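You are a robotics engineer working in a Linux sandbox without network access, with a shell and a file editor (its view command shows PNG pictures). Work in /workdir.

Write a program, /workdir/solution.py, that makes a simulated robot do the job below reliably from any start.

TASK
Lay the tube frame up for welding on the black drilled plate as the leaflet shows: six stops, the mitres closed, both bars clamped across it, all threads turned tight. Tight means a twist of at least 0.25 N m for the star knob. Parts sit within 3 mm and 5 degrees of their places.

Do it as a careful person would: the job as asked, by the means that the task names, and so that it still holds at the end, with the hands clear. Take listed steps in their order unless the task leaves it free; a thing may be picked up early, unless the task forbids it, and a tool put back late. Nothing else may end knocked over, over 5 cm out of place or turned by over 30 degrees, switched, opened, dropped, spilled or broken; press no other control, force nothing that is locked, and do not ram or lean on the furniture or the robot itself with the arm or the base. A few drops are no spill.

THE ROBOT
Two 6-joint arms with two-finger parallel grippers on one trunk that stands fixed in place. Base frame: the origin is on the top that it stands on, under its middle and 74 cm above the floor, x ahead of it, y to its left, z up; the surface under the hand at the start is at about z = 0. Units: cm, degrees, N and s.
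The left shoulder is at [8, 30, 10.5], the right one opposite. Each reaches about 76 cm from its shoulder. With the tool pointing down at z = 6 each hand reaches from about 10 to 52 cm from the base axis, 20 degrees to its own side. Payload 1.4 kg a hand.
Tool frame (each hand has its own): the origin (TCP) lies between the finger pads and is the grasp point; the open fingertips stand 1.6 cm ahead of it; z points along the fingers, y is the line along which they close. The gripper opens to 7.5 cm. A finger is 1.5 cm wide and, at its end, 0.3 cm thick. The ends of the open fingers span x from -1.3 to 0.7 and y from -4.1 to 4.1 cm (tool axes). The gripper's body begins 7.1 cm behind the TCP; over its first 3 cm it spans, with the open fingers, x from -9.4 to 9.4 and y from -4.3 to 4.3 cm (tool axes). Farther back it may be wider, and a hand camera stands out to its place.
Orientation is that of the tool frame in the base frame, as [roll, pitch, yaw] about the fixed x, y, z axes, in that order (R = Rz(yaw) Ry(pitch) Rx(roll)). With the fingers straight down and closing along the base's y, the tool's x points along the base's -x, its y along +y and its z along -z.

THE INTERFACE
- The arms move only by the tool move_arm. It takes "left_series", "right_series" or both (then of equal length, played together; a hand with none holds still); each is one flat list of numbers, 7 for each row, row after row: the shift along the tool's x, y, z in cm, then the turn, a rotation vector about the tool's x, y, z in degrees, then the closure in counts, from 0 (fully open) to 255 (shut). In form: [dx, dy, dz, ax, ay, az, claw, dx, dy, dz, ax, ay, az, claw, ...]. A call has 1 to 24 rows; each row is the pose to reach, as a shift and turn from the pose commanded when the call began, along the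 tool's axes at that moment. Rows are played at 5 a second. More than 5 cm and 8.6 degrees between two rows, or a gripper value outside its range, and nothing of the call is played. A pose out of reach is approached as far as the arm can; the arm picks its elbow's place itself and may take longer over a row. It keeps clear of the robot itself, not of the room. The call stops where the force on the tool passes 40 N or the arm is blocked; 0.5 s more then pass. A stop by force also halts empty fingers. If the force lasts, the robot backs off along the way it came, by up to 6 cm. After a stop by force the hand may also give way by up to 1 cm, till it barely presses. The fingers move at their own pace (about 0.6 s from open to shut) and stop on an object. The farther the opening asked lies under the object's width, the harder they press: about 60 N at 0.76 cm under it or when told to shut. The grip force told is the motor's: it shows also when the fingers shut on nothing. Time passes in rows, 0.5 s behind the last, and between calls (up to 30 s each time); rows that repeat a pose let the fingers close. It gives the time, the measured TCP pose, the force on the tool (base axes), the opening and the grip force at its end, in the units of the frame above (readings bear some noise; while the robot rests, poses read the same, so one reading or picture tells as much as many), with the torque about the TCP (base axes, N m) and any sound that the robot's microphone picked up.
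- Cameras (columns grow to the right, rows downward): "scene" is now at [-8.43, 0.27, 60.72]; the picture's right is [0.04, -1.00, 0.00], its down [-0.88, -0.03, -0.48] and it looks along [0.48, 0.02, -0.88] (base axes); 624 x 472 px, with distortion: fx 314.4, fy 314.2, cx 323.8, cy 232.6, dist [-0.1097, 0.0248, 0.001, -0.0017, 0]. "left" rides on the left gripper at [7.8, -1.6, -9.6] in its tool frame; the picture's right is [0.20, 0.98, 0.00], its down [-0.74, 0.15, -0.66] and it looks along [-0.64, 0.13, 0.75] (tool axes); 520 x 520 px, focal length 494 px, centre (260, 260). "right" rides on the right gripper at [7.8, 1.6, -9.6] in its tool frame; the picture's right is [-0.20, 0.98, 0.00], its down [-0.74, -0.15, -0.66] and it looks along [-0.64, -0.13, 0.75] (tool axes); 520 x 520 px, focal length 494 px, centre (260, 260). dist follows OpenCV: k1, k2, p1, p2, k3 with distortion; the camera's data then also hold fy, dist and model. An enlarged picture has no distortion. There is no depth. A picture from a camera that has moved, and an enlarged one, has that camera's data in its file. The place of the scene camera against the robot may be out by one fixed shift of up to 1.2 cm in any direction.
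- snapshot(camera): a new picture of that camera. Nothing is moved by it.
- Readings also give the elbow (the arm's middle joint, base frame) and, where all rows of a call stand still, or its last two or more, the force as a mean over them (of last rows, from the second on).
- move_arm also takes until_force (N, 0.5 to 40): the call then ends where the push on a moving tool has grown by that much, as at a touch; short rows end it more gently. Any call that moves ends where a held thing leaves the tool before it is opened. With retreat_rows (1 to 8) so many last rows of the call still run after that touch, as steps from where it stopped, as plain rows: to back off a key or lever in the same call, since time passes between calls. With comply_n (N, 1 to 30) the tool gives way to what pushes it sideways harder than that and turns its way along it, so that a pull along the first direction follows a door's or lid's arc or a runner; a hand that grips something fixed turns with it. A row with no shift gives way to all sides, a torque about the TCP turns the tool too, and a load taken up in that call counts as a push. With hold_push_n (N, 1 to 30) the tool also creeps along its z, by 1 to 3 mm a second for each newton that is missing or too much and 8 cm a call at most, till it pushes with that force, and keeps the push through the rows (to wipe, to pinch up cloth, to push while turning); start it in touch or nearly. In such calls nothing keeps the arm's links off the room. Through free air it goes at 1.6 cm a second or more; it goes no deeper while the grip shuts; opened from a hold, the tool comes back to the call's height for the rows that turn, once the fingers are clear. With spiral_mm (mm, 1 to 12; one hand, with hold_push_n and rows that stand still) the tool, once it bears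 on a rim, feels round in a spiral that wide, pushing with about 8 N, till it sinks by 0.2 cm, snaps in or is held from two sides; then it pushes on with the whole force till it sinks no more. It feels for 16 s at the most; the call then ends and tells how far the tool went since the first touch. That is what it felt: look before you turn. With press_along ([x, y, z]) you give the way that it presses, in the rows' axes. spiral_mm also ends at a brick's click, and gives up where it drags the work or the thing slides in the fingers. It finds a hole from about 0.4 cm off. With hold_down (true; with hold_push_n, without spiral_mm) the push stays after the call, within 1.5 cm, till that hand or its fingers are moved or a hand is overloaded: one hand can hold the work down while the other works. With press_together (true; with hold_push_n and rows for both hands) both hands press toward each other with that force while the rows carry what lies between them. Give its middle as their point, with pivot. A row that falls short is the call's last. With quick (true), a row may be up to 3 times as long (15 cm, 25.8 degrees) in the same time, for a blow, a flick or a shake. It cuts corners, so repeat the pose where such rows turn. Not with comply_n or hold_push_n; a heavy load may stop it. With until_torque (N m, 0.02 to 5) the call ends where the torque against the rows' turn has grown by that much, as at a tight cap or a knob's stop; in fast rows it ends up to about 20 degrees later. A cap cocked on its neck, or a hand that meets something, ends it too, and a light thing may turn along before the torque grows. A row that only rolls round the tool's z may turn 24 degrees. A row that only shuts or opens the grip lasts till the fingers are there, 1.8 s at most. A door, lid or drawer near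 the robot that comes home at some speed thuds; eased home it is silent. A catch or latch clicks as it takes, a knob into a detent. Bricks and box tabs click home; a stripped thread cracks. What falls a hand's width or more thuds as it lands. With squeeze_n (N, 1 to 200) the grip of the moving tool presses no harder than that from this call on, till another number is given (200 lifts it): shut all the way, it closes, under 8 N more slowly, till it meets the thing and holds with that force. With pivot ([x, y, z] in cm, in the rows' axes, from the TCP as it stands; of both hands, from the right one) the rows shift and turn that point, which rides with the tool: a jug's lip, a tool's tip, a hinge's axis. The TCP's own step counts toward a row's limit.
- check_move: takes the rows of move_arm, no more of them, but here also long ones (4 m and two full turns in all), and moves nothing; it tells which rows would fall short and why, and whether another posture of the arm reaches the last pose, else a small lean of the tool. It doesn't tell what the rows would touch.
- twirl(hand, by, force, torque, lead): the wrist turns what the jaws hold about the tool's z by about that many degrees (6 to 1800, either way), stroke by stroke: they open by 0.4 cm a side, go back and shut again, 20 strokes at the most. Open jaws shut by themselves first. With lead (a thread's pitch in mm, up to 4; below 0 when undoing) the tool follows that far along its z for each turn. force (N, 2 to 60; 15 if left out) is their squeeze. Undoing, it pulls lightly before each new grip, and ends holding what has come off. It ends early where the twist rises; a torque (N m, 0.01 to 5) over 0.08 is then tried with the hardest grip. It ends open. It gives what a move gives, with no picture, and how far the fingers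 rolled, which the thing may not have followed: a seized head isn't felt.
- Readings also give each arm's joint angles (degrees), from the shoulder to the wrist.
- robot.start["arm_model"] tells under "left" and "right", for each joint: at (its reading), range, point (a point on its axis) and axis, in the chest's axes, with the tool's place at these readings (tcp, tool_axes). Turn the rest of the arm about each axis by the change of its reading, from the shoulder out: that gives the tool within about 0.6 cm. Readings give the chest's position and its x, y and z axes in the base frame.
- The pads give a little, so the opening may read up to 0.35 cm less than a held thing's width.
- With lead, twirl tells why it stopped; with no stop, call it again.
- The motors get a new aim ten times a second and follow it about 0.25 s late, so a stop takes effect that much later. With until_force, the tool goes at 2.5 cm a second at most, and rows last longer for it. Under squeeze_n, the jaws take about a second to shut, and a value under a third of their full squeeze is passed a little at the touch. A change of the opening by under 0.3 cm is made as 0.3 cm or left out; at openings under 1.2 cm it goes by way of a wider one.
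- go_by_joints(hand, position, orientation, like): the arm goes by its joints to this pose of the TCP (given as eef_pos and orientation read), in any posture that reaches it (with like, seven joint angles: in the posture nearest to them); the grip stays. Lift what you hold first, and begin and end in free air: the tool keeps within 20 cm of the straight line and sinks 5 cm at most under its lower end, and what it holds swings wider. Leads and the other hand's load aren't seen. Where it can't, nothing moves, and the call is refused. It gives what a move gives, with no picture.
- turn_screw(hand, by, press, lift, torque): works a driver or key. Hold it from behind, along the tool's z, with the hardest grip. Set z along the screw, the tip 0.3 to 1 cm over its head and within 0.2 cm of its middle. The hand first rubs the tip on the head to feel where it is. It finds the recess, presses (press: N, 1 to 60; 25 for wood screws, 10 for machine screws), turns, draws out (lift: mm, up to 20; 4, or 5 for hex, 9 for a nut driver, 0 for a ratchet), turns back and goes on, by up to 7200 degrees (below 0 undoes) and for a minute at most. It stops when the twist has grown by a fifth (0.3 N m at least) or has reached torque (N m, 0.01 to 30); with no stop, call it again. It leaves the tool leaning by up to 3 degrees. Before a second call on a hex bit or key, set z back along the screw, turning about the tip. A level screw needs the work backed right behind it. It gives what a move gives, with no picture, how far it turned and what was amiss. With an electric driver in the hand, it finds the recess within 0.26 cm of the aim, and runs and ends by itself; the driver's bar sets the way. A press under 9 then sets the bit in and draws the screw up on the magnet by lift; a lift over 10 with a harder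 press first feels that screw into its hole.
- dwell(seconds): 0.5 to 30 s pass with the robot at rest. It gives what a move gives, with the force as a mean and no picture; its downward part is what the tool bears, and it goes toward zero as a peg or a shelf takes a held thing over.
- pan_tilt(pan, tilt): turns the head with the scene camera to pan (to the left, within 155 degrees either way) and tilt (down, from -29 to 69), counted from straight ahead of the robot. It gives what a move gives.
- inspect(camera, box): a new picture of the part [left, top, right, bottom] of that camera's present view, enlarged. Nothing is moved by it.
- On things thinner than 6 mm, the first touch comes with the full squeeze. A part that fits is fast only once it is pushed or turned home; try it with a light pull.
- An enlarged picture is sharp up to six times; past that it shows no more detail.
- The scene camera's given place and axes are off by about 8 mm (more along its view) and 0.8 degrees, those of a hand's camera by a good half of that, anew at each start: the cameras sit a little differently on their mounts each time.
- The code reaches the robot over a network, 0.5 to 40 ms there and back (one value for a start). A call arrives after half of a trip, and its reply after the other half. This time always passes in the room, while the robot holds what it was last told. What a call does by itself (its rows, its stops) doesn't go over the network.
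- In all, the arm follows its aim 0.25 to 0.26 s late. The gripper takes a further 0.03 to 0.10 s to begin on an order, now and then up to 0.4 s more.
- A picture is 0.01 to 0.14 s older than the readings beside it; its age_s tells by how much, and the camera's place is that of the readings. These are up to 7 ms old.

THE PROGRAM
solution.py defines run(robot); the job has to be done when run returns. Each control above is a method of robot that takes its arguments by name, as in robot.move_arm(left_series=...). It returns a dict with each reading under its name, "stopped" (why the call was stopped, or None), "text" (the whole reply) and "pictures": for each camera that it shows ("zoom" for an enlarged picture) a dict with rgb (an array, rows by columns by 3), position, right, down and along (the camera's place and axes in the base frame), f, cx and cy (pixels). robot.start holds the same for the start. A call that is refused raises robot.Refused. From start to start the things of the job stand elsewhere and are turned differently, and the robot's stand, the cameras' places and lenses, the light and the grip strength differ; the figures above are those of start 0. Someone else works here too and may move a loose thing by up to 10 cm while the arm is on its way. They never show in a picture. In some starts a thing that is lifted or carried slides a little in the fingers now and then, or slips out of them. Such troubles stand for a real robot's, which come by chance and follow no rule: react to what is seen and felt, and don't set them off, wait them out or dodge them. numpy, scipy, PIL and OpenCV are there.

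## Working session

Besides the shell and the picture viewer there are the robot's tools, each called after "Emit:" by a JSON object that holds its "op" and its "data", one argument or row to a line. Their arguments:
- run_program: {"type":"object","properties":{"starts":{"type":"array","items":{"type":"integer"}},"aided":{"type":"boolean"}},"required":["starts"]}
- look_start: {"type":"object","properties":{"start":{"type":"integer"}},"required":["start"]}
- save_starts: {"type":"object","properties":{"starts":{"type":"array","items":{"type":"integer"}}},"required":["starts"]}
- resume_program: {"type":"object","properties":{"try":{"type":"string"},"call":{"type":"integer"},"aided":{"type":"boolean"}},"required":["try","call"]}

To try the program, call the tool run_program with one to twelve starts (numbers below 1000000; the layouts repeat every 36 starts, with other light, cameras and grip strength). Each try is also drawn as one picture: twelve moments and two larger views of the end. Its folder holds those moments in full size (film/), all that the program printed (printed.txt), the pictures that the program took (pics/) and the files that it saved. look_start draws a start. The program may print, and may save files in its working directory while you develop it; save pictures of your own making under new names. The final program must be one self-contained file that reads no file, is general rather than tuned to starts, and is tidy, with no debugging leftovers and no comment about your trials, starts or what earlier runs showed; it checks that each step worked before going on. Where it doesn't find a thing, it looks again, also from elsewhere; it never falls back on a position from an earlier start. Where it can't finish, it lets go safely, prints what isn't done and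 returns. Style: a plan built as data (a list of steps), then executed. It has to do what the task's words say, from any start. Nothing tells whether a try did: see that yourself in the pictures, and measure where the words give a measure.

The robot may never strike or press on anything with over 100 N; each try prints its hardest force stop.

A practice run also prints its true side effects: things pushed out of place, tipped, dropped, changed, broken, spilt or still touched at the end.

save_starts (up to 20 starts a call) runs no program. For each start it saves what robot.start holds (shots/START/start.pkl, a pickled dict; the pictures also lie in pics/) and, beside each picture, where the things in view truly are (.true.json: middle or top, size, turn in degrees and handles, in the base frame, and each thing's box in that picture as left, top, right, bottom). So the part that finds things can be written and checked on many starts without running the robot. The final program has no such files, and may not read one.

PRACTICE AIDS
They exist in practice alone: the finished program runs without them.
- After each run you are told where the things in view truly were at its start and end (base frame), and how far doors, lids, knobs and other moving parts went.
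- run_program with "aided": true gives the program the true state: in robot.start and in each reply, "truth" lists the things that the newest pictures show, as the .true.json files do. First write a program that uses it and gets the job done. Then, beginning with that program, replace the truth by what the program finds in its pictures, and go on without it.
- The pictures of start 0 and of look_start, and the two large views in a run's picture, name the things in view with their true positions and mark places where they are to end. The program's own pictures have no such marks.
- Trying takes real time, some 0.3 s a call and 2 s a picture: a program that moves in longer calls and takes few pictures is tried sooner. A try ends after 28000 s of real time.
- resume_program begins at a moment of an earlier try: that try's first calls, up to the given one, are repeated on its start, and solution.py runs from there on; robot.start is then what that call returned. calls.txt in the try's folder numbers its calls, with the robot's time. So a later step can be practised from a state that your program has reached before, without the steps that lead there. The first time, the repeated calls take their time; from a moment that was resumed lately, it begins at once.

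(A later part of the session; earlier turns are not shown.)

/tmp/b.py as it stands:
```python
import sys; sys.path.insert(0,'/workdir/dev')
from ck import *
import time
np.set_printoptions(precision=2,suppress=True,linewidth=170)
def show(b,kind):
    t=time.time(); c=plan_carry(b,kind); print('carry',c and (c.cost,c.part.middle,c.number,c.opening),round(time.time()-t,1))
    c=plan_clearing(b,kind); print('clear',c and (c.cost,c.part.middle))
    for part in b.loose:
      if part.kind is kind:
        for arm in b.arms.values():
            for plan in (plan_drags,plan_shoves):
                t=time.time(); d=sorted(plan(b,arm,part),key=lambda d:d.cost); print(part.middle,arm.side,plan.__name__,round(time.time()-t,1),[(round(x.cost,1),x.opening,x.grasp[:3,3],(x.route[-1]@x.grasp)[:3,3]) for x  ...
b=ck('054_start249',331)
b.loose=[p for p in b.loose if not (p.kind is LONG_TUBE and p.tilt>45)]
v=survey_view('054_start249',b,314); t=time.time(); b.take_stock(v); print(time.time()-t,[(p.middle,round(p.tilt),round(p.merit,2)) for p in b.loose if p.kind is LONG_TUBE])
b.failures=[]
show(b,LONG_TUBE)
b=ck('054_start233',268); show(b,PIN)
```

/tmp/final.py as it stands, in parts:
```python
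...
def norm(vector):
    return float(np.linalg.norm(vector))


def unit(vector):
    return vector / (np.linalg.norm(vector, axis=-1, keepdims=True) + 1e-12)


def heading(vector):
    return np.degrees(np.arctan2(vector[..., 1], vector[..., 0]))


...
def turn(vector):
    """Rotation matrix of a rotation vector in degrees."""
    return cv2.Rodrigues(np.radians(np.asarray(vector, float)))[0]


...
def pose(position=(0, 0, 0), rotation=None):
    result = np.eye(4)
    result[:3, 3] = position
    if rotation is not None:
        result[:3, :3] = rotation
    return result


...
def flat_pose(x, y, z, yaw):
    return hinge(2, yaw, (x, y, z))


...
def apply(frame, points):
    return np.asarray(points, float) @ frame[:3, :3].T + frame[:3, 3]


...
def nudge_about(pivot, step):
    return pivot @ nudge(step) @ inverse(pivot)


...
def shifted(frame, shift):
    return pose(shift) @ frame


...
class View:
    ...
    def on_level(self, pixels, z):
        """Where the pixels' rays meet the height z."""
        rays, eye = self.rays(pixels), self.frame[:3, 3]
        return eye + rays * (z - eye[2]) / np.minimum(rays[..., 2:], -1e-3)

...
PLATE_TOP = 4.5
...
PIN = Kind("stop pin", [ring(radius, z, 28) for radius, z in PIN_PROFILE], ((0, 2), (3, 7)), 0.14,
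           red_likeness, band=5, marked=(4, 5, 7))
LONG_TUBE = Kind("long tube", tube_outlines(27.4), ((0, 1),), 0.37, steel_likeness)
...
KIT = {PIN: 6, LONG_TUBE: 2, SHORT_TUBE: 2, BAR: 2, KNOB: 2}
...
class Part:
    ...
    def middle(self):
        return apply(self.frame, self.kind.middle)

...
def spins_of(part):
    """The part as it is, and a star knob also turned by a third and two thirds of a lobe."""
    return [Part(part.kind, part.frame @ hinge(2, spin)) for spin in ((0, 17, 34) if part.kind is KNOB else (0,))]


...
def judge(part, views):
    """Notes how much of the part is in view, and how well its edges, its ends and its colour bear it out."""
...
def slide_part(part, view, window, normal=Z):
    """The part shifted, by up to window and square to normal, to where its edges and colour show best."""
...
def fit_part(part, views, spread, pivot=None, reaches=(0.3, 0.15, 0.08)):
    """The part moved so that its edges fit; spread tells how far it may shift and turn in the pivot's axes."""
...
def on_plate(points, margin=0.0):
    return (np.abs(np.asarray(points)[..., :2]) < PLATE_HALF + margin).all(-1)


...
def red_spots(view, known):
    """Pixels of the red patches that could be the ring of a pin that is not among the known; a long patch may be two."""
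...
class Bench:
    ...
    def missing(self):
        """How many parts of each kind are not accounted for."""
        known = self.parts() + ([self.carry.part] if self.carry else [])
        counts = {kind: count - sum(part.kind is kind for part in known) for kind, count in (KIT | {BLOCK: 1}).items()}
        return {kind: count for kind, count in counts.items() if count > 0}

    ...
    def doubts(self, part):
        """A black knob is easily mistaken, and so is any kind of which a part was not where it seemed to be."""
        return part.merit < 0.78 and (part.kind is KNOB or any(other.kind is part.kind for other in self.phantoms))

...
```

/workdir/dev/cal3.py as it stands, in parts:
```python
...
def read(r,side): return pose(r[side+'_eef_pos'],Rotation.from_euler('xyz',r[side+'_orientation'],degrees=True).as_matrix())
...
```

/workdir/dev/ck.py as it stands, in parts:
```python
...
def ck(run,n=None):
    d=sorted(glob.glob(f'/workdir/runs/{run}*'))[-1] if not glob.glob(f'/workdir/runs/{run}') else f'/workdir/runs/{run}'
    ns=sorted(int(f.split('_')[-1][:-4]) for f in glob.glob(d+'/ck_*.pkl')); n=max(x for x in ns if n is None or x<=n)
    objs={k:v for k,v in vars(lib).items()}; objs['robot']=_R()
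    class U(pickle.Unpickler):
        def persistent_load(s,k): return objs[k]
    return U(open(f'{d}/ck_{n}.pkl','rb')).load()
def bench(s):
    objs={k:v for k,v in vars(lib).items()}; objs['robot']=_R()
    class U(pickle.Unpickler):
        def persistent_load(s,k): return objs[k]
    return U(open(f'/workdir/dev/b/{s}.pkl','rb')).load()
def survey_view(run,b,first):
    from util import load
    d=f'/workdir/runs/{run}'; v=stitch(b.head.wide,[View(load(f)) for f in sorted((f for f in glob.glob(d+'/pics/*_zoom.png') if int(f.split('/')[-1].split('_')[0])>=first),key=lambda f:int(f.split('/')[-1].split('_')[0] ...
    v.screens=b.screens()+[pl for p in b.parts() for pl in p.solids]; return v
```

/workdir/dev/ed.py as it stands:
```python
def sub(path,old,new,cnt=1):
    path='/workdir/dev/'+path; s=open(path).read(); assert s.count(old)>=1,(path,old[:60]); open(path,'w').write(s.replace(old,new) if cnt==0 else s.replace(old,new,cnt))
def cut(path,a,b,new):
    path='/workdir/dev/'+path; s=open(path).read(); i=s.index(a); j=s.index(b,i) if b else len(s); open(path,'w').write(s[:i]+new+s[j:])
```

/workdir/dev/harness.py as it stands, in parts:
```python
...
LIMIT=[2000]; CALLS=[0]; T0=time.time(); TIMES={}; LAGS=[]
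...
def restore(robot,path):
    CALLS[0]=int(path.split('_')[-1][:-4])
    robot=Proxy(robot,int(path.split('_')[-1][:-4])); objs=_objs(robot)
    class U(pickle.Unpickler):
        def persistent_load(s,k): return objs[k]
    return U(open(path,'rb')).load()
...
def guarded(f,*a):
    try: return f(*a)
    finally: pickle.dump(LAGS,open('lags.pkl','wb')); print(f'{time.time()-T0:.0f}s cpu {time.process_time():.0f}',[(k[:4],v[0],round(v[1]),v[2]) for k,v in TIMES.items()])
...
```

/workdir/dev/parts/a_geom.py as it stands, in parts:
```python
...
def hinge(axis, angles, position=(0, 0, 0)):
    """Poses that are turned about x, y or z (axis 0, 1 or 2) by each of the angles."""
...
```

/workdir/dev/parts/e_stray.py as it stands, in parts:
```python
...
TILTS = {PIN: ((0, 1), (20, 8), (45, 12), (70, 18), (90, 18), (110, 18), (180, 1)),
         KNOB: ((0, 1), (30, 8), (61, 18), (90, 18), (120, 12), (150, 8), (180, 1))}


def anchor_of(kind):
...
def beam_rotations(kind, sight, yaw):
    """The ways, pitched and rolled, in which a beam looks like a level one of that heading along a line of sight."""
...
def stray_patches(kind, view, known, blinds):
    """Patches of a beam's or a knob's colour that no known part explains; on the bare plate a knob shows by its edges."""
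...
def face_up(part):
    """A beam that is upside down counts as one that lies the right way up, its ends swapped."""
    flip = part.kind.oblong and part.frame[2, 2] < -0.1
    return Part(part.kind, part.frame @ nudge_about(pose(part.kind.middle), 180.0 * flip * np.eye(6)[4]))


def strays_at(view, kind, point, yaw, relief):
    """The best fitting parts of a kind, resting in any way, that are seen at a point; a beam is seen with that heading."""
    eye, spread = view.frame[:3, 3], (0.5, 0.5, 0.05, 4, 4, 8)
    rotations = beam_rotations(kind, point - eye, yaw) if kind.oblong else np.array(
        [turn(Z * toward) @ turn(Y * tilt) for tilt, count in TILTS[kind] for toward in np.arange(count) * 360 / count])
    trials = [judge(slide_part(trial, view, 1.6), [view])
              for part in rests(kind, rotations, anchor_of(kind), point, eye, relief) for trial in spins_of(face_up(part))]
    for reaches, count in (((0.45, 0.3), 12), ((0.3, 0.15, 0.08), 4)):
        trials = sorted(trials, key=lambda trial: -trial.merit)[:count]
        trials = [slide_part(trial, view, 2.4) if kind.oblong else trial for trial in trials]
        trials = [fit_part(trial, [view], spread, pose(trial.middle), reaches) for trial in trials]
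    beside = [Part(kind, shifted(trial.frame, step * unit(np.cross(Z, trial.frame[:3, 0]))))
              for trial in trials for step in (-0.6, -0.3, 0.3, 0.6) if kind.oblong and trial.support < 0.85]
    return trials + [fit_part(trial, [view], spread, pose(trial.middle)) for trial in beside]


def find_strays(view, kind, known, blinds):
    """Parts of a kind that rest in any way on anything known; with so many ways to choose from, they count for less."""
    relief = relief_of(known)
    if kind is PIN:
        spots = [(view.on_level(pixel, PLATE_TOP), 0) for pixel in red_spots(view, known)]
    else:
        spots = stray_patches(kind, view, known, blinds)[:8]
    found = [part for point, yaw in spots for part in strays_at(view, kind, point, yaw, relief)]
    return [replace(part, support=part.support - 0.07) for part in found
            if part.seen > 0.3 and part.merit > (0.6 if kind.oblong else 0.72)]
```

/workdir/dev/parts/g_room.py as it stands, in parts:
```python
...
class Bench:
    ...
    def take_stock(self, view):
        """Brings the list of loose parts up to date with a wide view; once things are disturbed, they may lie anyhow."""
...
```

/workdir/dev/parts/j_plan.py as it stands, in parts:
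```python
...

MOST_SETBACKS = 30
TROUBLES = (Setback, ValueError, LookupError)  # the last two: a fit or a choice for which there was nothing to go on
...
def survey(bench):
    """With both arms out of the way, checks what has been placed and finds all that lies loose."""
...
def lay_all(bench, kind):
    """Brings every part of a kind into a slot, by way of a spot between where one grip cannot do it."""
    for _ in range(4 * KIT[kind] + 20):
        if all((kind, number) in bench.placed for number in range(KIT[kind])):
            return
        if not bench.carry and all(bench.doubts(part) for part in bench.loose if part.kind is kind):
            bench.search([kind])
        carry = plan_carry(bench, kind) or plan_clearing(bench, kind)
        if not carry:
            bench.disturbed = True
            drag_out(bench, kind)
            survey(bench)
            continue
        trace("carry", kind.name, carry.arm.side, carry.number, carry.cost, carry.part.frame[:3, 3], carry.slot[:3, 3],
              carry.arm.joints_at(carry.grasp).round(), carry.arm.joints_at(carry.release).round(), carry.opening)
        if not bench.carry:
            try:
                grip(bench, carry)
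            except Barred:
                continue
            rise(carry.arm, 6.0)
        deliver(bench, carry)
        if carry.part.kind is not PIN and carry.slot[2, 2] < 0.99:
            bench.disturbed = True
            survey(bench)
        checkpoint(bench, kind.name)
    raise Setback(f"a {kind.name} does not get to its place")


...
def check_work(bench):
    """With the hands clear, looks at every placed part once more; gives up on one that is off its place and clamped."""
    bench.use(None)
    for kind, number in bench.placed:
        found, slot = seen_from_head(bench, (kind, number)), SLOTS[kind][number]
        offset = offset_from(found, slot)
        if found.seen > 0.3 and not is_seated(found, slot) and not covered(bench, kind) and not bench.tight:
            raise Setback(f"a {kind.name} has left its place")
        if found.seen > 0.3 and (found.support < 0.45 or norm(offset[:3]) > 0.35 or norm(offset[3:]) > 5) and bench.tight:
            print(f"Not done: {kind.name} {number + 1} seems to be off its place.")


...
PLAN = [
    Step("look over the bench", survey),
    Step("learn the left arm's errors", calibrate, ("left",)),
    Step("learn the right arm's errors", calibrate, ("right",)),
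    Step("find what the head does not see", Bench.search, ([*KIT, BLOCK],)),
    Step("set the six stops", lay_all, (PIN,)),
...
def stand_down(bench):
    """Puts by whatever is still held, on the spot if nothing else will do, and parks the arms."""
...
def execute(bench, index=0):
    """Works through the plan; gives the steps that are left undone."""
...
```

```bash
cd /workdir/dev; cat > /tmp/e4.py <<'EOF'
import sys; sys.path.insert(0,'/workdir/dev')
from ed import *
cut('parts/e_stray.py','def strays_at(','def find_strays','''def sidestepped(beams, view):
    """The best of these beams and of fits begun to either side of them, where the edges of a neighbour may have misled."""
    for steps in ((-0.9, -0.6, -0.3, 0.3, 0.6, 0.9), (-0.1, 0, 0.1)):
        trials = [Part(beam.kind, shifted(beam.frame, step * unit(np.cross(Z, beam.frame[:3, 0]))))
                  for beam in beams for step in steps if beam.colour > 0.7]
        beams = beams + [fit_part(trial, [view], STRAY_SPREAD, pose(trial.middle), (0.2, 0.12, 0.08)) for trial in trials]
        beams = sorted(beams, key=lambda beam: -beam.merit)[:3]
    return beams


def strays_at(view, kind, point, yaw, relief):
    """The best fitting parts of a kind, resting in any way, that are seen at a point; a beam is seen with that heading."""
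    eye = view.frame[:3, 3]
    rotations = beam_rotations(kind, point - eye, yaw) if kind.oblong else np.array(
        [turn(Z * toward) @ turn(Y * tilt) for tilt, count in TILTS[kind] for toward in np.arange(count) * 360 / count])
    trials = [judge(slide_part(trial, view, 1.6), [view])
              for part in rests(kind, rotations, anchor_of(kind), point, eye, relief) for trial in spins_of(face_up(part))]
    level = {(round(trial.middle[2]), *np.rint(trial.frame[:3, 1]), round(trial.frame[2, 2])): trial
             for trial in sorted(trials, key=lambda trial: trial.merit)
             if kind.oblong and not trial.askew and abs(trial.frame[2, 0]) < 0.02}
    for reaches, count in (((0.45, 0.3), 12), ((0.3, 0.15, 0.08), 4)):
        trials = sorted(trials, key=lambda trial: -trial.merit)[:count] + list(level.values()) * (count == 4)
        trials = [slide_part(trial, view, 2.4) if kind.oblong else trial for trial in trials]
        trials = [fit_part(trial, [view], STRAY_SPREAD, pose(trial.middle), reaches) for trial in trials]
    return sidestepped(trials, view) if kind.oblong and 0.42 < max((trial.merit for trial in trials), default=0) < 0.8 else trials


''')
sub('parts/e_stray.py','''(150, 8), (180, 1))}
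''','''(150, 8), (180, 1))}
STRAY_SPREAD = (0.5, 0.5, 0.05, 4, 4, 8)
''')
EOF
python3 /tmp/e4.py; cat > /tmp/b3.py <<'EOF'
exec(open('/tmp/b.py').read().split("b=ck('054_start249'")[0])
n,first=int(sys.argv[1]),int(sys.argv[2])
b=ck('054_start249',n)
b.loose=[p for p in b.loose if not (p.kind is LONG_TUBE and p.tilt>45)]
v=survey_view('054_start249',b,first)
_s=lib.strays_at
def s2(view,kind,point,yaw,relief):
    t=time.time(); r=_s(view,kind,point,yaw,relief)
    if kind is LONG_TUBE: print(point,yaw,round(time.time()-t,1),[(p.middle,round(p.tilt),round(float(p.merit),2)) for p in sorted(r,key=lambda p:-p.merit)[:2]])
    return r
lib.strays_at=s2
t=time.time(); b.take_stock(v); print(time.time()-t,[(p.middle,round(p.tilt),round(p.merit,2)) for p in b.loose if p.kind is LONG_TUBE])
b.failures=[]
if sys.argv[3:]: show(b,LONG_TUBE)
EOF
ls /workdir/runs/054_start249/pics | grep "zoom.png" | awk -F_ '{print $1}' | sort -n | tr '\n' ' ' | cut -c1-420; echo; OMP_NUM_THREADS=1 python3 /tmp/b3.py 331 314 1 > /tmp/o1 2>&1 & OMP_NUM_THREADS=1 python3 /tmp/b3.py 377 360 >/tmp/o2 2>&1; wait; cat /tmp/o1 /tmp/o2
```

```text
001 002 003 004 005 006 007 008 009 010 011 012 026 027 028 029 030 031 032 033 034 035 036 037 314 315 316 317 318 319 320 321 322 323 324 325 326 327 328 329 330 331 355 356 357 358 359 360 361 362 363 364 365 366 367 368 369 370 371 372 403 404 405 406 407 408 409 410 411 412 413 414 415 416 417 418 419 420 448 449 450 451 452 453 454 455 456 457 458 459 460 461 462 463 464 465 468 469 470 471 472 473 474 475 476 

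[ 0.4 26.2  4.6] 3.0 5.1 [(array([ 2.87, 27.06,  1.61]), 88, 0.66), (array([ 2.87, 27.21,  1.61]), 89, 0.61)]
[ -0.8 -16.6   4.6] 0.0 2.2 [(array([ -2.53, -14.49,   8.68]), 67, 0.43), (array([ -2.32, -14.59,   8.33]), 66, 0.43)]
[ -0.4 -16.6   4.6] 0.0 1.9 [(array([ -2.56, -14.48,   8.73]), 65, 0.43), (array([ -2.54, -14.49,   8.7 ]), 67, 0.42)]
[  0.4 -16.6   4.6] 0.0 2.0 [(array([ -2.67, -14.41,   8.97]), 65, 0.38), (array([ -2.79, -14.35,   9.22]), 67, 0.33)]
[ -0.  -16.6   4.6] 0.0 1.6 [(array([ -2.66, -14.41,   8.97]), 65, 0.38), (array([ -2.54, -14.53,   8.53]), 61, 0.33)]
[  0.8 -16.6   4.6] 0.0 1.8 [(array([ -2.42, -14.95,   8.98]), 24, 0.37), (array([ -2.79, -14.35,   9.22]), 68, 0.32)]
[11.6 -4.2  4.6] 90.0 1.9 [(array([ 8.82, -2.52,  5.76]), 93, 0.34), (array([ 7.99, -2.87,  6.63]), 85, 0.3)]
[11.6  4.2  4.6] 90.0 1.7 [(array([7.6 , 2.22, 7.76]), 46, 0.38), (array([7.98, 2.31, 7.37]), 46, 0.37)]
35.14237999916077 [(array([ 2.64, 24.29,  1.24]), 0, np.float64(0.84)), (array([ 2.87, 27.06,  1.61]), 88, np.float64(0.6))]
carry None 1.2
clear None
[ 2.64 24.29  1.24] left plan_drags 3.6 []
[ 2.64 24.29  1.24] left plan_shoves 1.9 []
[ 2.64 24.29  1.24] right plan_drags 1.2 []
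[ 2.64 24.29  1.24] right plan_shoves 1.6 []
[ 2.87 27.06  1.61] left plan_drags 3.0 []
[ 2.87 27.06  1.61] left plan_shoves 1.2 [(np.float64(52.5), 0.6, array([-12.33,  26.85,   2.29]), array([-0.34, 27.17,  2.29])), (np.float64(52.5), 0.6, array([-12.44,  26.66,   2.3 ]), array([-0.44, 26.97,  2.3 ]))]
[ 2.87 27.06  1.61] right plan_drags 0.8 []
[ 2.87 27.06  1.61] right plan_shoves 0.4 []
[  0.4 -16.6   4.6] 0.0 2.1 [(array([ -2.84, -14.34,   9.25]), 65, 0.32), (array([ -2.67, -14.41,   9.  ]), 65, 0.31)]
[  0.8 -16.6   4.6] 0.0 2.2 [(array([ -1.46, -14.81,   8.61]), 93, 0.32), (array([ -2.47, -14.97,   8.98]), 24, 0.31)]
[ -0.  -16.6   4.6] 0.0 2.0 [(array([ -2.67, -14.41,   9.  ]), 63, 0.32), (array([ -0.79, -14.81,   8.41]), 91, 0.27)]
[ -0.4 -16.6   4.6] 0.0 2.0 [(array([ -2.73, -14.47,   8.76]), 65, 0.31), (array([ -0.79, -14.82,   8.4 ]), 91, 0.3)]
[ -0.8 -16.6   4.6] 0.0 1.9 [(array([ -2.36, -15.07,   8.55]), 23, 0.31), (array([ -2.45, -14.59,   8.35]), 67, 0.31)]
[11.6 -4.2  4.6] 90.0 1.9 [(array([ 8.82, -2.55,  5.77]), 95, 0.33), (array([ 8.09, -2.72,  6.51]), 6, 0.28)]
[11.6  4.2  4.6] 90.0 1.9 [(array([7.6 , 2.2 , 7.76]), 46, 0.39), (array([8.74, 2.98, 6.6 ]), 46, 0.38)]
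[ 0.8 23.   4.6] 0.0 1.9 [(array([ 2.6 , 24.26,  1.28]), 0, 0.79), (array([ 2.63, 24.26,  1.26]), 1, 0.79)]
77.59349131584167 [(array([ 2.61, 24.26,  1.29]), 0, np.float64(0.77))]
```

```bash
cd /workdir/dev; cat > /tmp/e5.py <<'EOF'
import sys; sys.path.insert(0,'/workdir/dev')
from ed import *
sub('parts/e_stray.py','''    """The best of these beams and of fits begun to either side of them, where the edges of a neighbour may have misled."""
''','''    """The best of these beams and of fits begun under and beside them, where the edges of a neighbour may have misled."""
    for beam in list(beams):
        drop = apply(beam.frame, beam.kind.skin)[:, 2].min() - PLATE_TOP * on_plate(beam.middle)
        sight = beam.middle - view.frame[:3, 3]
        if 0.05 < abs(drop) < 2.7 and abs(beam.frame[2, 0]) < 0.05:
            beams = beams + [judge(Part(beam.kind, shifted(beam.frame, -sight * drop / sight[2])), [view])]
''')
sub('parts/e_stray.py','''beam.frame[:3, 0]))))
                  for beam in beams for step in steps if beam.colour > 0.7]''','''beam.frame[:3, 0]))))
                  for beam in beams for step in steps if beam.colour > 0.7 and beam.support > 0.35]''')
sub('parts/e_stray.py','(-0.9, -0.6, -0.3, 0.3, 0.6, 0.9), (-0.1','(-0.9, -0.6, -0.3, 0, 0.3, 0.6, 0.9), (-0.1')
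sub('parts/e_stray.py','''    if kind is PIN:
        spots = [(view.on_level(pixel, PLATE_TOP), 0) for pixel in red_spots(view, known)]
    else:
        spots = stray_patches(kind, view, known, blinds)[:8]
''','''    if kind is PIN:
        spots = [(view.on_level(pixel, PLATE_TOP), 0) for pixel in red_spots(view, known)]
    else:
        spots = stray_patches(kind, view, known, blinds)
        spots = [spot for k, spot in enumerate(spots) if all(norm(spot[0] - other) > 1 for other, _ in spots[:k])][:8]
''')
EOF
python3 /tmp/e5.py; OMP_NUM_THREADS=1 python3 /tmp/b3.py 331 314 1 > /tmp/o1 2>&1 & OMP_NUM_THREADS=1 python3 /tmp/b3.py 377 355 >/tmp/o2 2>&1; wait; cat /tmp/o1 /tmp/o2
```

```text
[ 0.4 26.2  4.6] 3.0 4.2 [(array([ 2.87, 27.06,  1.61]), 88, 0.66), (array([ 2.98, 27.29,  1.46]), 90, 0.64)]
[ -0.8 -16.6   4.6] 0.0 1.9 [(array([ -2.53, -14.49,   8.68]), 67, 0.43), (array([ -2.32, -14.59,   8.33]), 66, 0.43)]
[11.6 -4.2  4.6] 90.0 2.0 [(array([ 8.82, -2.52,  5.76]), 93, 0.34), (array([ 7.99, -2.87,  6.63]), 85, 0.3)]
[11.6  4.2  4.6] 90.0 1.8 [(array([7.6 , 2.22, 7.76]), 46, 0.38), (array([7.98, 2.31, 7.37]), 46, 0.37)]
[-0.  16.6  4.6] 0.0 1.7 [(array([-0.19, 14.67,  8.95]), 73, 0.41), (array([ 0.04, 14.77,  8.64]), 73, 0.39)]
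[11.6 -0.2  4.6] 90.0 2.0 [(array([6.99, 0.5 , 8.4 ]), 46, 0.42), (array([ 8.81, -2.35,  5.75]), 89, 0.34)]
[  0.8 -12.6   4.6] 0.0 2.7 [(array([ -2.88, -15.  ,   8.78]), 74, 0.47), (array([ -2.88, -15.  ,   8.78]), 74, 0.47)]
[-11.6  -4.2   4.6] 90.0 2.3 [(array([-13.47,  -3.18,   6.09]), 69, 0.47), (array([-13.47,  -3.1 ,   6.1 ]), 69, 0.47)]
32.620887756347656 [(array([ 2.64, 24.29,  1.24]), 0, np.float64(0.84)), (array([ 2.87, 27.06,  1.61]), 88, np.float64(0.6))]
carry None 1.1
clear None
[ 2.64 24.29  1.24] left plan_drags 3.5 []
[ 2.64 24.29  1.24] left plan_shoves 1.9 []
[ 2.64 24.29  1.24] right plan_drags 1.1 []
[ 2.64 24.29  1.24] right plan_shoves 1.4 []
[ 2.87 27.06  1.61] left plan_drags 2.7 []
[ 2.87 27.06  1.61] left plan_shoves 1.2 [(np.float64(52.5), 0.6, array([-12.33,  26.85,   2.29]), array([-0.34, 27.17,  2.29])), (np.float64(52.5), 0.6, array([-12.44,  26.66,   2.3 ]), array([-0.44, 26.97,  2.3 ]))]
[ 2.87 27.06  1.61] right plan_drags 0.8 []
[ 2.87 27.06  1.61] right plan_shoves 0.4 []
[ 0.4 26.2  4.6] 3.0 4.3 [(array([ 3.06, 26.92,  1.36]), 88, 0.55), (array([ 3.06, 26.92,  1.37]), 88, 0.53)]
[ -0.8 -16.6   4.6] 0.0 1.8 [(array([ -2.5 , -14.49,   8.71]), 69, 0.41), (array([ -2.64, -14.42,   8.98]), 67, 0.34)]
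[11.6 -4.2  4.6] 90.0 1.8 [(array([ 8.82, -2.51,  5.76]), 94, 0.33), (array([ 8.82, -3.09,  5.76]), 90, 0.31)]
[ 4.  26.6  4.6] 0.0 1.8 [(array([ 3.17, 27.4 ,  1.25]), 88, 0.81), (array([ 2.61, 26.69,  2.67]), 90, 0.75)]
[11.6  4.2  4.6] 90.0 1.7 [(array([7.65, 2.23, 7.76]), 45, 0.38), (array([8.84, 3.03, 5.75]), 6, 0.36)]
[11.6 -0.2  4.6] 90.0 3.1 [(array([ 7.26, -0.53,  8.12]), 46, 0.48), (array([ 8.65, -0.5 ,  6.63]), 46, 0.43)]
[-0.8 16.6  4.6] 0.0 1.7 [(array([ 0.07, 14.8 ,  8.61]), 73, 0.36), (array([-0.05, 14.73,  8.78]), 73, 0.36)]
[ 0.4 16.6  4.6] 0.0 2.0 [(array([ 0.02, 14.67,  9.05]), 72, 0.54), (array([ 0.02, 14.67,  9.05]), 72, 0.54)]
31.733959913253784 [(array([ 2.64, 24.29,  1.24]), 0, np.float64(0.81)), (array([ 3.17, 27.4 ,  1.25]), 88, np.float64(0.74))]
```

```bash
cd /workdir/dev; cat > /tmp/e6.py <<'EOF'
import sys; sys.path.insert(0,'/workdir/dev')
from ed import *
cut('parts/e_stray.py','''    for steps in ((-0.9''','''def strays_at''','''    for steps, yaws in (((-0.8, -0.4, 0, 0.4, 0.8), (-2.5, 0, 2.5)), ((-0.15, 0, 0.15), (-0.7, 0.7))):
        trials = [Part(beam.kind, hinge(2, yaw, beam.middle) @ shifted(beam.frame, step * unit(np.cross(Z, beam.frame[:3, 0]))))
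                  for beam in beams for step, yaw in product(steps, yaws) if beam.colour > 0.7 and beam.support > 0.35]
        beams = beams + [fit_part(trial, [view], STRAY_SPREAD, pose(trial.middle), (0.2, 0.12, 0.08)) for trial in trials]
        beams = sorted(beams, key=lambda beam: -beam.merit)[:3]
    return beams


''')
sub('parts/j_plan.py','MOST_SETBACKS = 30','MOST_SETBACKS = 30')
EOF
python3 /tmp/e6.py; grep -n "def hinge" -A8 parts/a_geom.py; OMP_NUM_THREADS=1 python3 /tmp/b3.py 331 314 1 > /tmp/o1 2>&1 & OMP_NUM_THREADS=1 python3 /tmp/b3.py 420 403 >/tmp/o2 2>&1; wait; cat /tmp/o1 /tmp/o2 | cut -c1-200
```

```text
66:def hinge(axis, angles, position=(0, 0, 0)):
67-    """Poses that are turned about x, y or z (axis 0, 1 or 2) by each of the angles."""
68-    angles = np.radians(angles)
69-    result = np.tile(pose(position), angles.shape + (1, 1))
70-    a, b = (axis + 1) % 3, (axis + 2) % 3
71-    result[..., a, a] = result[..., b, b] = np.cos(angles)
72-    result[..., b, a] = np.sin(angles)
73-    result[..., a, b] = -np.sin(angles)
74-    return result
[ 0.4 26.2  4.6] 3.0 6.4 [(array([ 2.89, 26.9 ,  1.59]), 88, 0.52), (array([ 3.04, 26.87,  1.37]), 87, 0.51)]
[ -0.8 -16.6   4.6] 0.0 2.4 [(array([ -2.32, -14.59,   8.33]), 66, 0.43), (array([ -2.54, -14.48,   8.71]), 66, 0.4)]
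[11.6 -4.2  4.6] 90.0 1.9 [(array([ 8.82, -2.52,  5.76]), 93, 0.34), (array([ 7.99, -2.87,  6.63]), 85, 0.3)]
[11.6  4.2  4.6] 90.0 1.7 [(array([7.6 , 2.22, 7.76]), 46, 0.38), (array([7.98, 2.31, 7.37]), 46, 0.37)]
[-0.  16.6  4.6] 0.0 1.7 [(array([-0.19, 14.67,  8.95]), 73, 0.41), (array([ 0.04, 14.77,  8.64]), 73, 0.39)]
[11.6 -0.2  4.6] 90.0 2.1 [(array([6.99, 0.5 , 8.4 ]), 46, 0.42), (array([ 8.81, -2.35,  5.75]), 89, 0.34)]
[  0.8 -12.6   4.6] 0.0 2.8 [(array([ -2.86, -15.  ,   8.77]), 74, 0.45), (array([ -1.22, -12.02,   7.85]), 91, 0.21)]
[-11.6  -4.2   4.6] 90.0 2.9 [(array([-13.39,  -3.  ,   5.73]), 92, 0.45), (array([-13.48,  -3.06,   6.11]), 69, 0.45)]
36.89808702468872 [(array([ 2.64, 24.29,  1.24]), 0, np.float64(0.84))]
carry (np.float64(9.479195197892782), array([ 2.64, 24.29,  1.24]), 0, np.float64(5.3)) 0.5
clear None
[ 2.64 24.29  1.24] left plan_drags 7.8 [(np.float64(4.6), 4.2, array([ 2.64, 24.29,  1.97]), array([-3.02, 28.4 ,  2.27])), (np.float64(4.6), 5.4, array([ 2.64, 24.29,  1.97]), array([-3.02, 28.4 ,  
[ 2.64 24.29  1.24] left plan_shoves 2.3 [(np.float64(26.7), 0.6, array([-12.5 ,  24.65,   2.11]), array([-3.51, 24.53,  2.11])), (np.float64(26.8), 0.6, array([17.8 , 24.61,  2.03]), array([ 8.8 , 24
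[ 2.64 24.29  1.24] right plan_drags 4.2 []
[ 2.64 24.29  1.24] right plan_shoves 1.4 [(np.float64(41.0), 0.6, array([-13.4 ,  23.78,   1.75]), array([-7.4 , 23.7 ,  1.75]))]
[ 0.4 26.2  4.6] 3.0 5.8 [(array([ 3.09, 26.96,  1.27]), 87, 0.55), (array([ 3.04, 26.94,  1.33]), 87, 0.54)]
[ -0.8 -16.6   4.6] 0.0 2.5 [(array([ -2.45, -14.53,   8.56]), 66, 0.43), (array([ -2.54, -14.48,   8.71]), 67, 0.4)]
[11.6 -4.2  4.6] 90.0 2.1 [(array([ 8.85, -2.55,  5.74]), 95, 0.34), (array([ 7.71, -3.18,  6.91]), 87, 0.33)]
[ 4.  26.6  4.6] 0.0 1.9 [(array([ 3.15, 27.39,  1.26]), 89, 0.82), (array([ 2.71, 26.66,  2.73]), 89, 0.71)]
[11.6  4.2  4.6] 90.0 1.8 [(array([7.61, 2.18, 7.77]), 46, 0.41), (array([7.97, 2.39, 7.37]), 46, 0.39)]
[11.6 -0.2  4.6] 90.0 2.0 [(array([ 8.84, -1.97,  5.75]), 5, 0.35), (array([8.07, 2.57, 6.54]), 94, 0.3)]
[-0.8 16.6  4.6] 0.0 1.8 [(array([ 0.07, 14.77,  8.61]), 73, 0.41), (array([-0.05, 14.72,  8.78]), 73, 0.41)]
[ 0.4 16.6  4.6] 0.0 1.6 [(array([-0.18, 14.66,  8.95]), 74, 0.4), (array([ 0.03, 14.67,  9.05]), 72, 0.35)]
34.178869009017944 [(array([ 2.64, 24.29,  1.24]), 0, np.float64(0.82)), (array([ 3.15, 27.39,  1.26]), 89, np.float64(0.75))]
```

```bash
cd /workdir/dev; cat > /tmp/e7.py <<'EOF'
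import sys; sys.path.insert(0,'/workdir/dev')
from ed import *
cut('parts/e_stray.py','''        trials = [Part(beam.kind, hinge(2, yaw''','''        beams = beams + [fit_part(trial''','''        pivots = {beam: flat_pose(*beam.middle, heading(beam.frame[:3, 0])) for beam in beams if beam.colour > 0.7}
        trials = [Part(beam.kind, nudge_about(pivot, np.array([0, step, 0, 0, 0, yaw])) @ beam.frame)
                  for beam, pivot in pivots.items() for step, yaw in product(steps, yaws) if beam.support > 0.35]
''')
EOF
python3 /tmp/e7.py; OMP_NUM_THREADS=1 python3 /tmp/b3.py 331 314 1 > /tmp/o1 2>&1 & OMP_NUM_THREADS=1 python3 /tmp/b3.py 420 403 >/tmp/o2 2>&1; wait; cat /tmp/o1 /tmp/o2 | cut -c1-200
```

```text
[ 0.4 26.2  4.6] 3.0 6.6 [(array([ 3.1 , 27.36,  1.3 ]), 89, 0.83), (array([ 3.1 , 27.37,  1.29]), 89, 0.83)]
[ -0.8 -16.6   4.6] 0.0 2.4 [(array([ -2.32, -14.59,   8.33]), 66, 0.43), (array([ -2.53, -14.49,   8.69]), 67, 0.43)]
[11.6 -4.2  4.6] 90.0 1.9 [(array([ 8.82, -2.52,  5.76]), 93, 0.34), (array([ 7.99, -2.87,  6.63]), 85, 0.3)]
[11.6  4.2  4.6] 90.0 1.7 [(array([7.6 , 2.22, 7.76]), 46, 0.38), (array([7.98, 2.31, 7.37]), 46, 0.37)]
[-0.  16.6  4.6] 0.0 1.8 [(array([-0.19, 14.67,  8.95]), 73, 0.41), (array([ 0.04, 14.77,  8.64]), 73, 0.39)]
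[11.6 -0.2  4.6] 90.0 2.2 [(array([6.99, 0.5 , 8.4 ]), 46, 0.42), (array([ 8.81, -2.35,  5.75]), 89, 0.34)]
[  0.8 -12.6   4.6] 0.0 2.9 [(array([ -2.88, -15.  ,   8.78]), 74, 0.47), (array([ -2.88, -15.  ,   8.78]), 74, 0.47)]
[-11.6  -4.2   4.6] 90.0 2.9 [(array([-13.51,  -3.2 ,   6.1 ]), 69, 0.5), (array([-13.47,  -3.16,   6.1 ]), 69, 0.47)]
37.73019218444824 [(array([ 2.64, 24.29,  1.24]), 0, np.float64(0.84)), (array([ 3.1 , 27.36,  1.3 ]), 89, np.float64(0.76))]
carry None 1.1
clear None
[ 2.64 24.29  1.24] left plan_drags 2.6 []
[ 2.64 24.29  1.24] left plan_shoves 1.6 []
[ 2.64 24.29  1.24] right plan_drags 0.6 []
[ 2.64 24.29  1.24] right plan_shoves 1.2 [(np.float64(73.0), 0.6, array([-13.4 ,  23.78,   1.75]), array([-7.4 , 23.7 ,  1.75]))]
[ 3.1  27.36  1.3 ] left plan_drags 2.7 []
[ 3.1  27.36  1.3 ] left plan_shoves 1.2 [(np.float64(48.7), 0.6, array([-12.21,  27.38,   2.11]), array([-0.21, 27.37,  2.11])), (np.float64(49.3), 0.6, array([-12.1 ,  27.57,   2.09]), array([-0.1 ,
[ 3.1  27.36  1.3 ] right plan_drags 0.6 []
[ 3.1  27.36  1.3 ] right plan_shoves 0.3 []
[ 0.4 26.2  4.6] 3.0 6.4 [(array([ 2.89, 27.23,  1.58]), 89, 0.86), (array([ 2.99, 27.29,  1.45]), 89, 0.86)]
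[ -0.8 -16.6   4.6] 0.0 2.5 [(array([ -2.44, -14.54,   8.54]), 66, 0.45), (array([ -2.54, -14.49,   8.7 ]), 68, 0.44)]
[11.6 -4.2  4.6] 90.0 2.0 [(array([ 8.85, -2.55,  5.74]), 95, 0.34), (array([ 7.71, -3.18,  6.91]), 87, 0.33)]
[ 4.  26.6  4.6] 0.0 1.9 [(array([ 3.15, 27.39,  1.26]), 89, 0.82), (array([ 2.71, 26.66,  2.73]), 89, 0.71)]
[11.6  4.2  4.6] 90.0 1.9 [(array([7.61, 2.18, 7.77]), 46, 0.41), (array([7.97, 2.39, 7.37]), 46, 0.39)]
[11.6 -0.2  4.6] 90.0 2.2 [(array([ 8.84, -1.97,  5.75]), 5, 0.35), (array([8.07, 2.57, 6.54]), 94, 0.3)]
[-0.8 16.6  4.6] 0.0 1.9 [(array([ 0.07, 14.77,  8.61]), 73, 0.41), (array([-0.05, 14.72,  8.78]), 73, 0.41)]
[ 0.4 16.6  4.6] 0.0 1.9 [(array([-0.18, 14.66,  8.95]), 74, 0.4), (array([ 0.03, 14.67,  9.05]), 72, 0.35)]
35.83092141151428 [(array([ 2.64, 24.29,  1.24]), 0, np.float64(0.82)), (array([ 2.89, 27.23,  1.58]), 89, np.float64(0.79))]
```

```bash
cd /workdir/dev; cat > /tmp/e8.py <<'EOF'
import sys; sys.path.insert(0,'/workdir/dev')
from ed import *
cut('parts/e_stray.py','''    for beam in list(beams):''','''    for steps, yaws''','''    given, beams = beams, []
    for beam in given:
        drop = apply(beam.frame, beam.kind.skin)[:, 2].min() - PLATE_TOP * on_plate(beam.middle)
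        sight, level = beam.middle - view.frame[:3, 3], abs(beam.frame[2, 0]) < 0.05
        if level and abs(drop) < 2.7:
            beams.append(judge(Part(beam.kind, shifted(beam.frame, -sight * drop / sight[2])), [view]))
        if not level or abs(drop) > 0.8:
            beams.append(beam)
''')
sub('parts/j_plan.py','''    for _ in range(4 * KIT[kind] + 20):''','''    for attempt in range(4 * KIT[kind] + 20):''')
sub('parts/j_plan.py','''        if not bench.carry and all(bench.doubts(part) for part in bench.loose if part.kind is kind):
''','''        lost = attempt == 0 and bench.disturbed and kind in bench.missing()
        if not bench.carry and (lost or all(bench.doubts(part) for part in bench.loose if part.kind is kind)):
''')
sub('parts/j_plan.py','norm(offset[:3]) > 0.35','norm(offset[:3]) > 0.4')
EOF
python3 /tmp/e8.py; python3 final.py; cat > expB.py <<'EOF'
MOST_SETBACKS=4
PLAN[6:]=[]; LIMIT[0]=620
def main(robot):
    b=restore(robot,'/workdir/runs/054_start249/ck_292.pkl')
    b.arms['left'].other,b.arms['right'].other=b.arms['right'],b.arms['left']
    survey(b)
    print([s.aim for s in execute(b,5)]); stand_down(b)
def run(robot): guarded(main,robot)
EOF
./build.sh harness.py expB.py
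```

```text
unused ['run']
undefined []
long [(2125, 133)] 2980 lines
3091 ../solution.py
```

Emit:
{"op": "resume_program", "data": {
  "try": "054_start249",
  "call": 292,
  "aided": true
}}

```text
start 249: the program ran to its end; ended at 825 s after 193 calls; force stops 0; side effects: none; picture: runs/055_start249/film.png
truly, at the start (base frame, cm): stop pin middle [2.1, -16.6, 2.7], turned -102.0 degrees; stop pin middle [46.2, -24.8, 2.7], turned 2.0 degrees; stop pin middle [52.7, -21.6, 2.7], turned 1.0 degrees; stop pin middle [50.6, -12.0, 2.7], turned -43.0 degrees; stop pin middle [48.8, -40.2, 2.7], turned -40.0 degrees; stop pin middle [15.7, -20.4, 2.7], turned -166.0 degrees; long mitred tube middle [37.2, 25.6, 1.3], turned -2.0 degrees; long mitred tube middle [37.5, 32.0, 1.3], turned 1.0 degrees; short mitred tube middle [27.9, 39.1, 1.3], turned 12.0 degrees; short mitred tube middle [47.0, 48.7, 1.3], turned -67.0 degrees; orange clamp bar middle [31.5, -35.2, 0.7], turned -89.0 degrees; orange clamp bar middle [30.7, -47.6, 0.7], turned 161.0 degrees; star knob middle [44.4, -34.6, 1.5], turned 80.0 degrees; star knob middle [12.0, -13.6, 1.5], turned -122.0 degrees; frame leaflet middle [66.7, -1.6, 13.3], turned -88.0 degrees
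truly, at the end (base frame, cm): stop pin middle [34.5, -14.0, 5.0], turned -93.0 degrees; stop pin middle [24.5, -9.0, 5.0], turned 40.0 degrees; stop pin middle [44.5, -9.0, 5.0], turned 76.0 degrees; stop pin middle [24.5, 11.0, 5.0], turned -13.0 degrees; stop pin middle [34.5, 16.0, 5.0], turned 20.0 degrees; stop pin middle [44.5, 11.0, 5.0], turned 164.0 degrees; long mitred tube middle [26.9, 0.7, 5.8], turned -90.0 degrees; long mitred tube middle [42.1, 1.0, 5.8], turned -90.0 degrees; short mitred tube middle [27.9, 39.1, 1.3], turned 12.0 degrees; short mitred tube middle [47.0, 48.7, 1.3], turned -67.0 degrees; orange clamp bar middle [31.5, -35.2, 0.7], turned -89.0 degrees; orange clamp bar middle [30.7, -47.6, 0.7], turned 161.0 degrees; star knob middle [44.4, -34.6, 1.5], turned 80.0 degrees; star knob middle [12.0, -13.6, 1.5], turned -122.0 degrees
[]
873s cpu 109 [('insp', 90, 87, 0), ('move', 73, 186, 674), ('snap', 26, 26, 0), ('chec', 4, 1, 12)]
```

```bash
cd /workdir/runs/055_start249; grep -v "^\[[0-9]*\] \(feel\|head\|pano\|sized\|TEXT\|holes\|ends\)" trace.txt | cut -c1-200 | grep -v "truth\|stock" | head -60; grep truth trace.txt | grep -o "('long m[^)]*)"
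```

```text
[310] STEP 5 lay the long tubes 555.70 547.30
[310] drag 49.09 left [-12.28  27.32   2.17] [-0.28 27.32  2.17] 0.60 [  4. -14. 141.  52.  -1.  40.]
[314] refind long t m0.67 s0.90 c0.98 v0.46 #8 [ 0.22  0.14 -0.15]
[318] refind long t m0.60 s0.92 c0.97 v0.24 #9 [ 0.04  0.09 -0.09]
[318] miss [-0.08  0.12 -0.04]
[319] pinch 0.00
[342] carry long tube left 0 12.32 [ 2.62 24.29  0.03] [-7.45  0.    4.5 ] [-10.   4. 122.  43.   1.   8.] [-52.  13. 101.  57.  -7. -39.] 5.30
[346] refind long t m0.71 s0.89 c0.92 v0.66 #17 [ 0.21  0.07 -0.02]
[350] refind long t m0.80 s0.95 c0.93 v0.81 #18 [ 0.09 -0.04 -0.04]
[350] miss [-0.13  0.05 -0.08]
[351] grip 2.48 54.80
[357] load long t m0.00 s0.93 c0.00 v0.00 #21 [ 0.15  0.   -0.17  0.32 -0.26  0.38]
[361] load long t m0.00 s0.93 c0.00 v0.00 #24 [-0.01  0.    0.01  0.23 -0.1  -0.  ]
[361] aim [ 0.08  0.03 -0.16] [-0.06  0.17 -0.39  0.43  0.06  0.11]
[362] enter [-0.07 -0.13  0.01] [1.2, -0.3, -0.9]
[366] load long t m0.00 s1.00 c0.00 v0.00 #27 [ 0.02  0.04  0.1  -0.05 -0.24 -0.05]
[366] settle [ 0.09  0.14 -0.09  0.42 -0.47  0.22]
[370] load long t m0.00 s1.00 c0.00 v0.00 #30 [ 0.03 -0.   -0.03 -0.11  0.03 -0.04]
[370] settle [-0.04  0.12  0.02  0.62 -0.12  0.27]
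[374] load long t m0.00 s1.00 c0.00 v0.00 #33 [ 0.01 -0.   -0.01 -0.1   0.01 -0.02]
[374] settle [ 0.2   0.09 -0.02  0.67 -0.21 -0.04]
[378] load long t m0.00 s1.00 c0.00 v0.00 #36 [ 0.    0.   -0.01 -0.08  0.03 -0.02]
[378] settle [ 0.04  0.08 -0.02  0.96 -0.26  0.06]
[382] load long t m0.00 s0.97 c0.00 v0.00 #39 [ 0.    0.   -0.01 -0.07 -0.01 -0.01]
[382] settle [ 0.09  0.1  -0.02  0.69 -0.22 -0.02]
[386] load long t m0.00 s1.00 c0.00 v0.00 #42 [ 0.    0.    0.   -0.02 -0.01 -0.01]
[386] settle [ 0.27  0.08 -0.08  0.99 -0.45  0.03]
[392] measure long t m0.81 s0.97 c0.97 v0.40 #43 #44 #45 [ 0.33 -0.1  -0.05  0.03 -0.07  0.11]
[392] carry long tube left None 47.37 [13.12 25.78  1.45] [-4.17 29.43  1.02] [ -3.  14. 111.  28.   1.   1.] [-33.  23. 120.  70.  50.  55.] 5.30
[396] refind long t m0.72 s0.93 c0.99 v0.61 #46 [ 0.23  0.12 -0.17]
[400] refind long t m0.67 s0.94 c0.99 v0.68 #47 [ 0.18 -0.01 -0.09]
[400] miss [-0.23  0.12  0.02]
[401] grip 2.46 55.10
[408] load long t m0.00 s0.75 c0.00 v0.00 #50 [-0.46 -0.    0.16  0.42  0.2   0.33]
[436] carry long tube left 1 10.04 [-4.53 29.33 -0.03] [ 7.45 -0.    4.5 ] [ -0. -12. 138.  35.   6.  18.] [-37.  37.  65.  63. -17. -52.] 5.30
[440] refind long t m0.75 s0.95 c0.97 v0.60 #60 [ 0.26  0.12 -0.03]
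[444] refind long t m0.76 s0.96 c0.97 v0.62 #61 [ 0.07  0.   -0.01]
[444] miss [-0.14 -0.03 -0.45]
[447] refind long t m0.78 s0.96 c0.97 v0.71 #62 [ 0.1   0.05 -0.03]
[447] miss [-0.02  0.06 -0.07]
[448] grip 2.46 55.70
[453] load long t m0.00 s0.90 c0.00 v0.00 #65 [ 0.39 -0.01 -0.21 -0.21 -0.58  0.41]
[457] load long t m0.00 s0.97 c0.00 v0.00 #68 [-0.09 -0.   -0.05 -0.03  0.42 -0.02]
[457] aim [ 0.12 -0.08  0.18] [-0.38 -0.15  0.31 -0.04  0.75  0.13]
[458] enter [ 0.12  0.06 -0.04] [-1.9, 2.7, -5.0]
[462] load long t m0.00 s0.90 c0.00 v0.00 #71 [ 0.07  0.01 -0.06  0.02 -0.04 -0.21]
[462] settle [ 0.11  0.05 -0.06  0.18  0.59  0.2 ]
[466] load long t m0.00 s0.90 c0.00 v0.00 #74 [-0.03  0.    0.03 -0.02 -0.01  0.  ]
[466] settle [-0.13 -0.01 -0.08  0.15  0.42 -0.06]
[470] load long t m0.00 s0.90 c0.00 v0.00 #77 [ 0.03  0.   -0.    0.07  0.   -0.04]
[470] settle [ 0.16  0.01 -0.07  0.32  0.56  0.03]
[474] load long t m0.00 s0.90 c0.00 v0.00 #80 [-0.01  0.    0.01  0.03 -0.03 -0.03]
[474] settle [-0.04 -0.01 -0.08  0.02  0.45 -0.05]
[480] measure long t m0.79 s0.97 c0.98 v0.36 #81 #82 #83 [ 0.08 -0.1  -0.03 -0.04  0.09 -0.1 ]
('long m', 37.2, 25.3, 1.3, -1.0, 0)
('long m', 37.6, 28.4, 1.3, 0.0, 90)
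('long m', 37.2, 25.3, 1.3, -1.0, 0)
('long m', 48.0, 28.2, 1.3, 0.0, 90)
('long m', 26.9, 0.7, 5.8, -90.0, 0)
('long m', 30.0, 30.4, 1.3, 20.0, 180)
```

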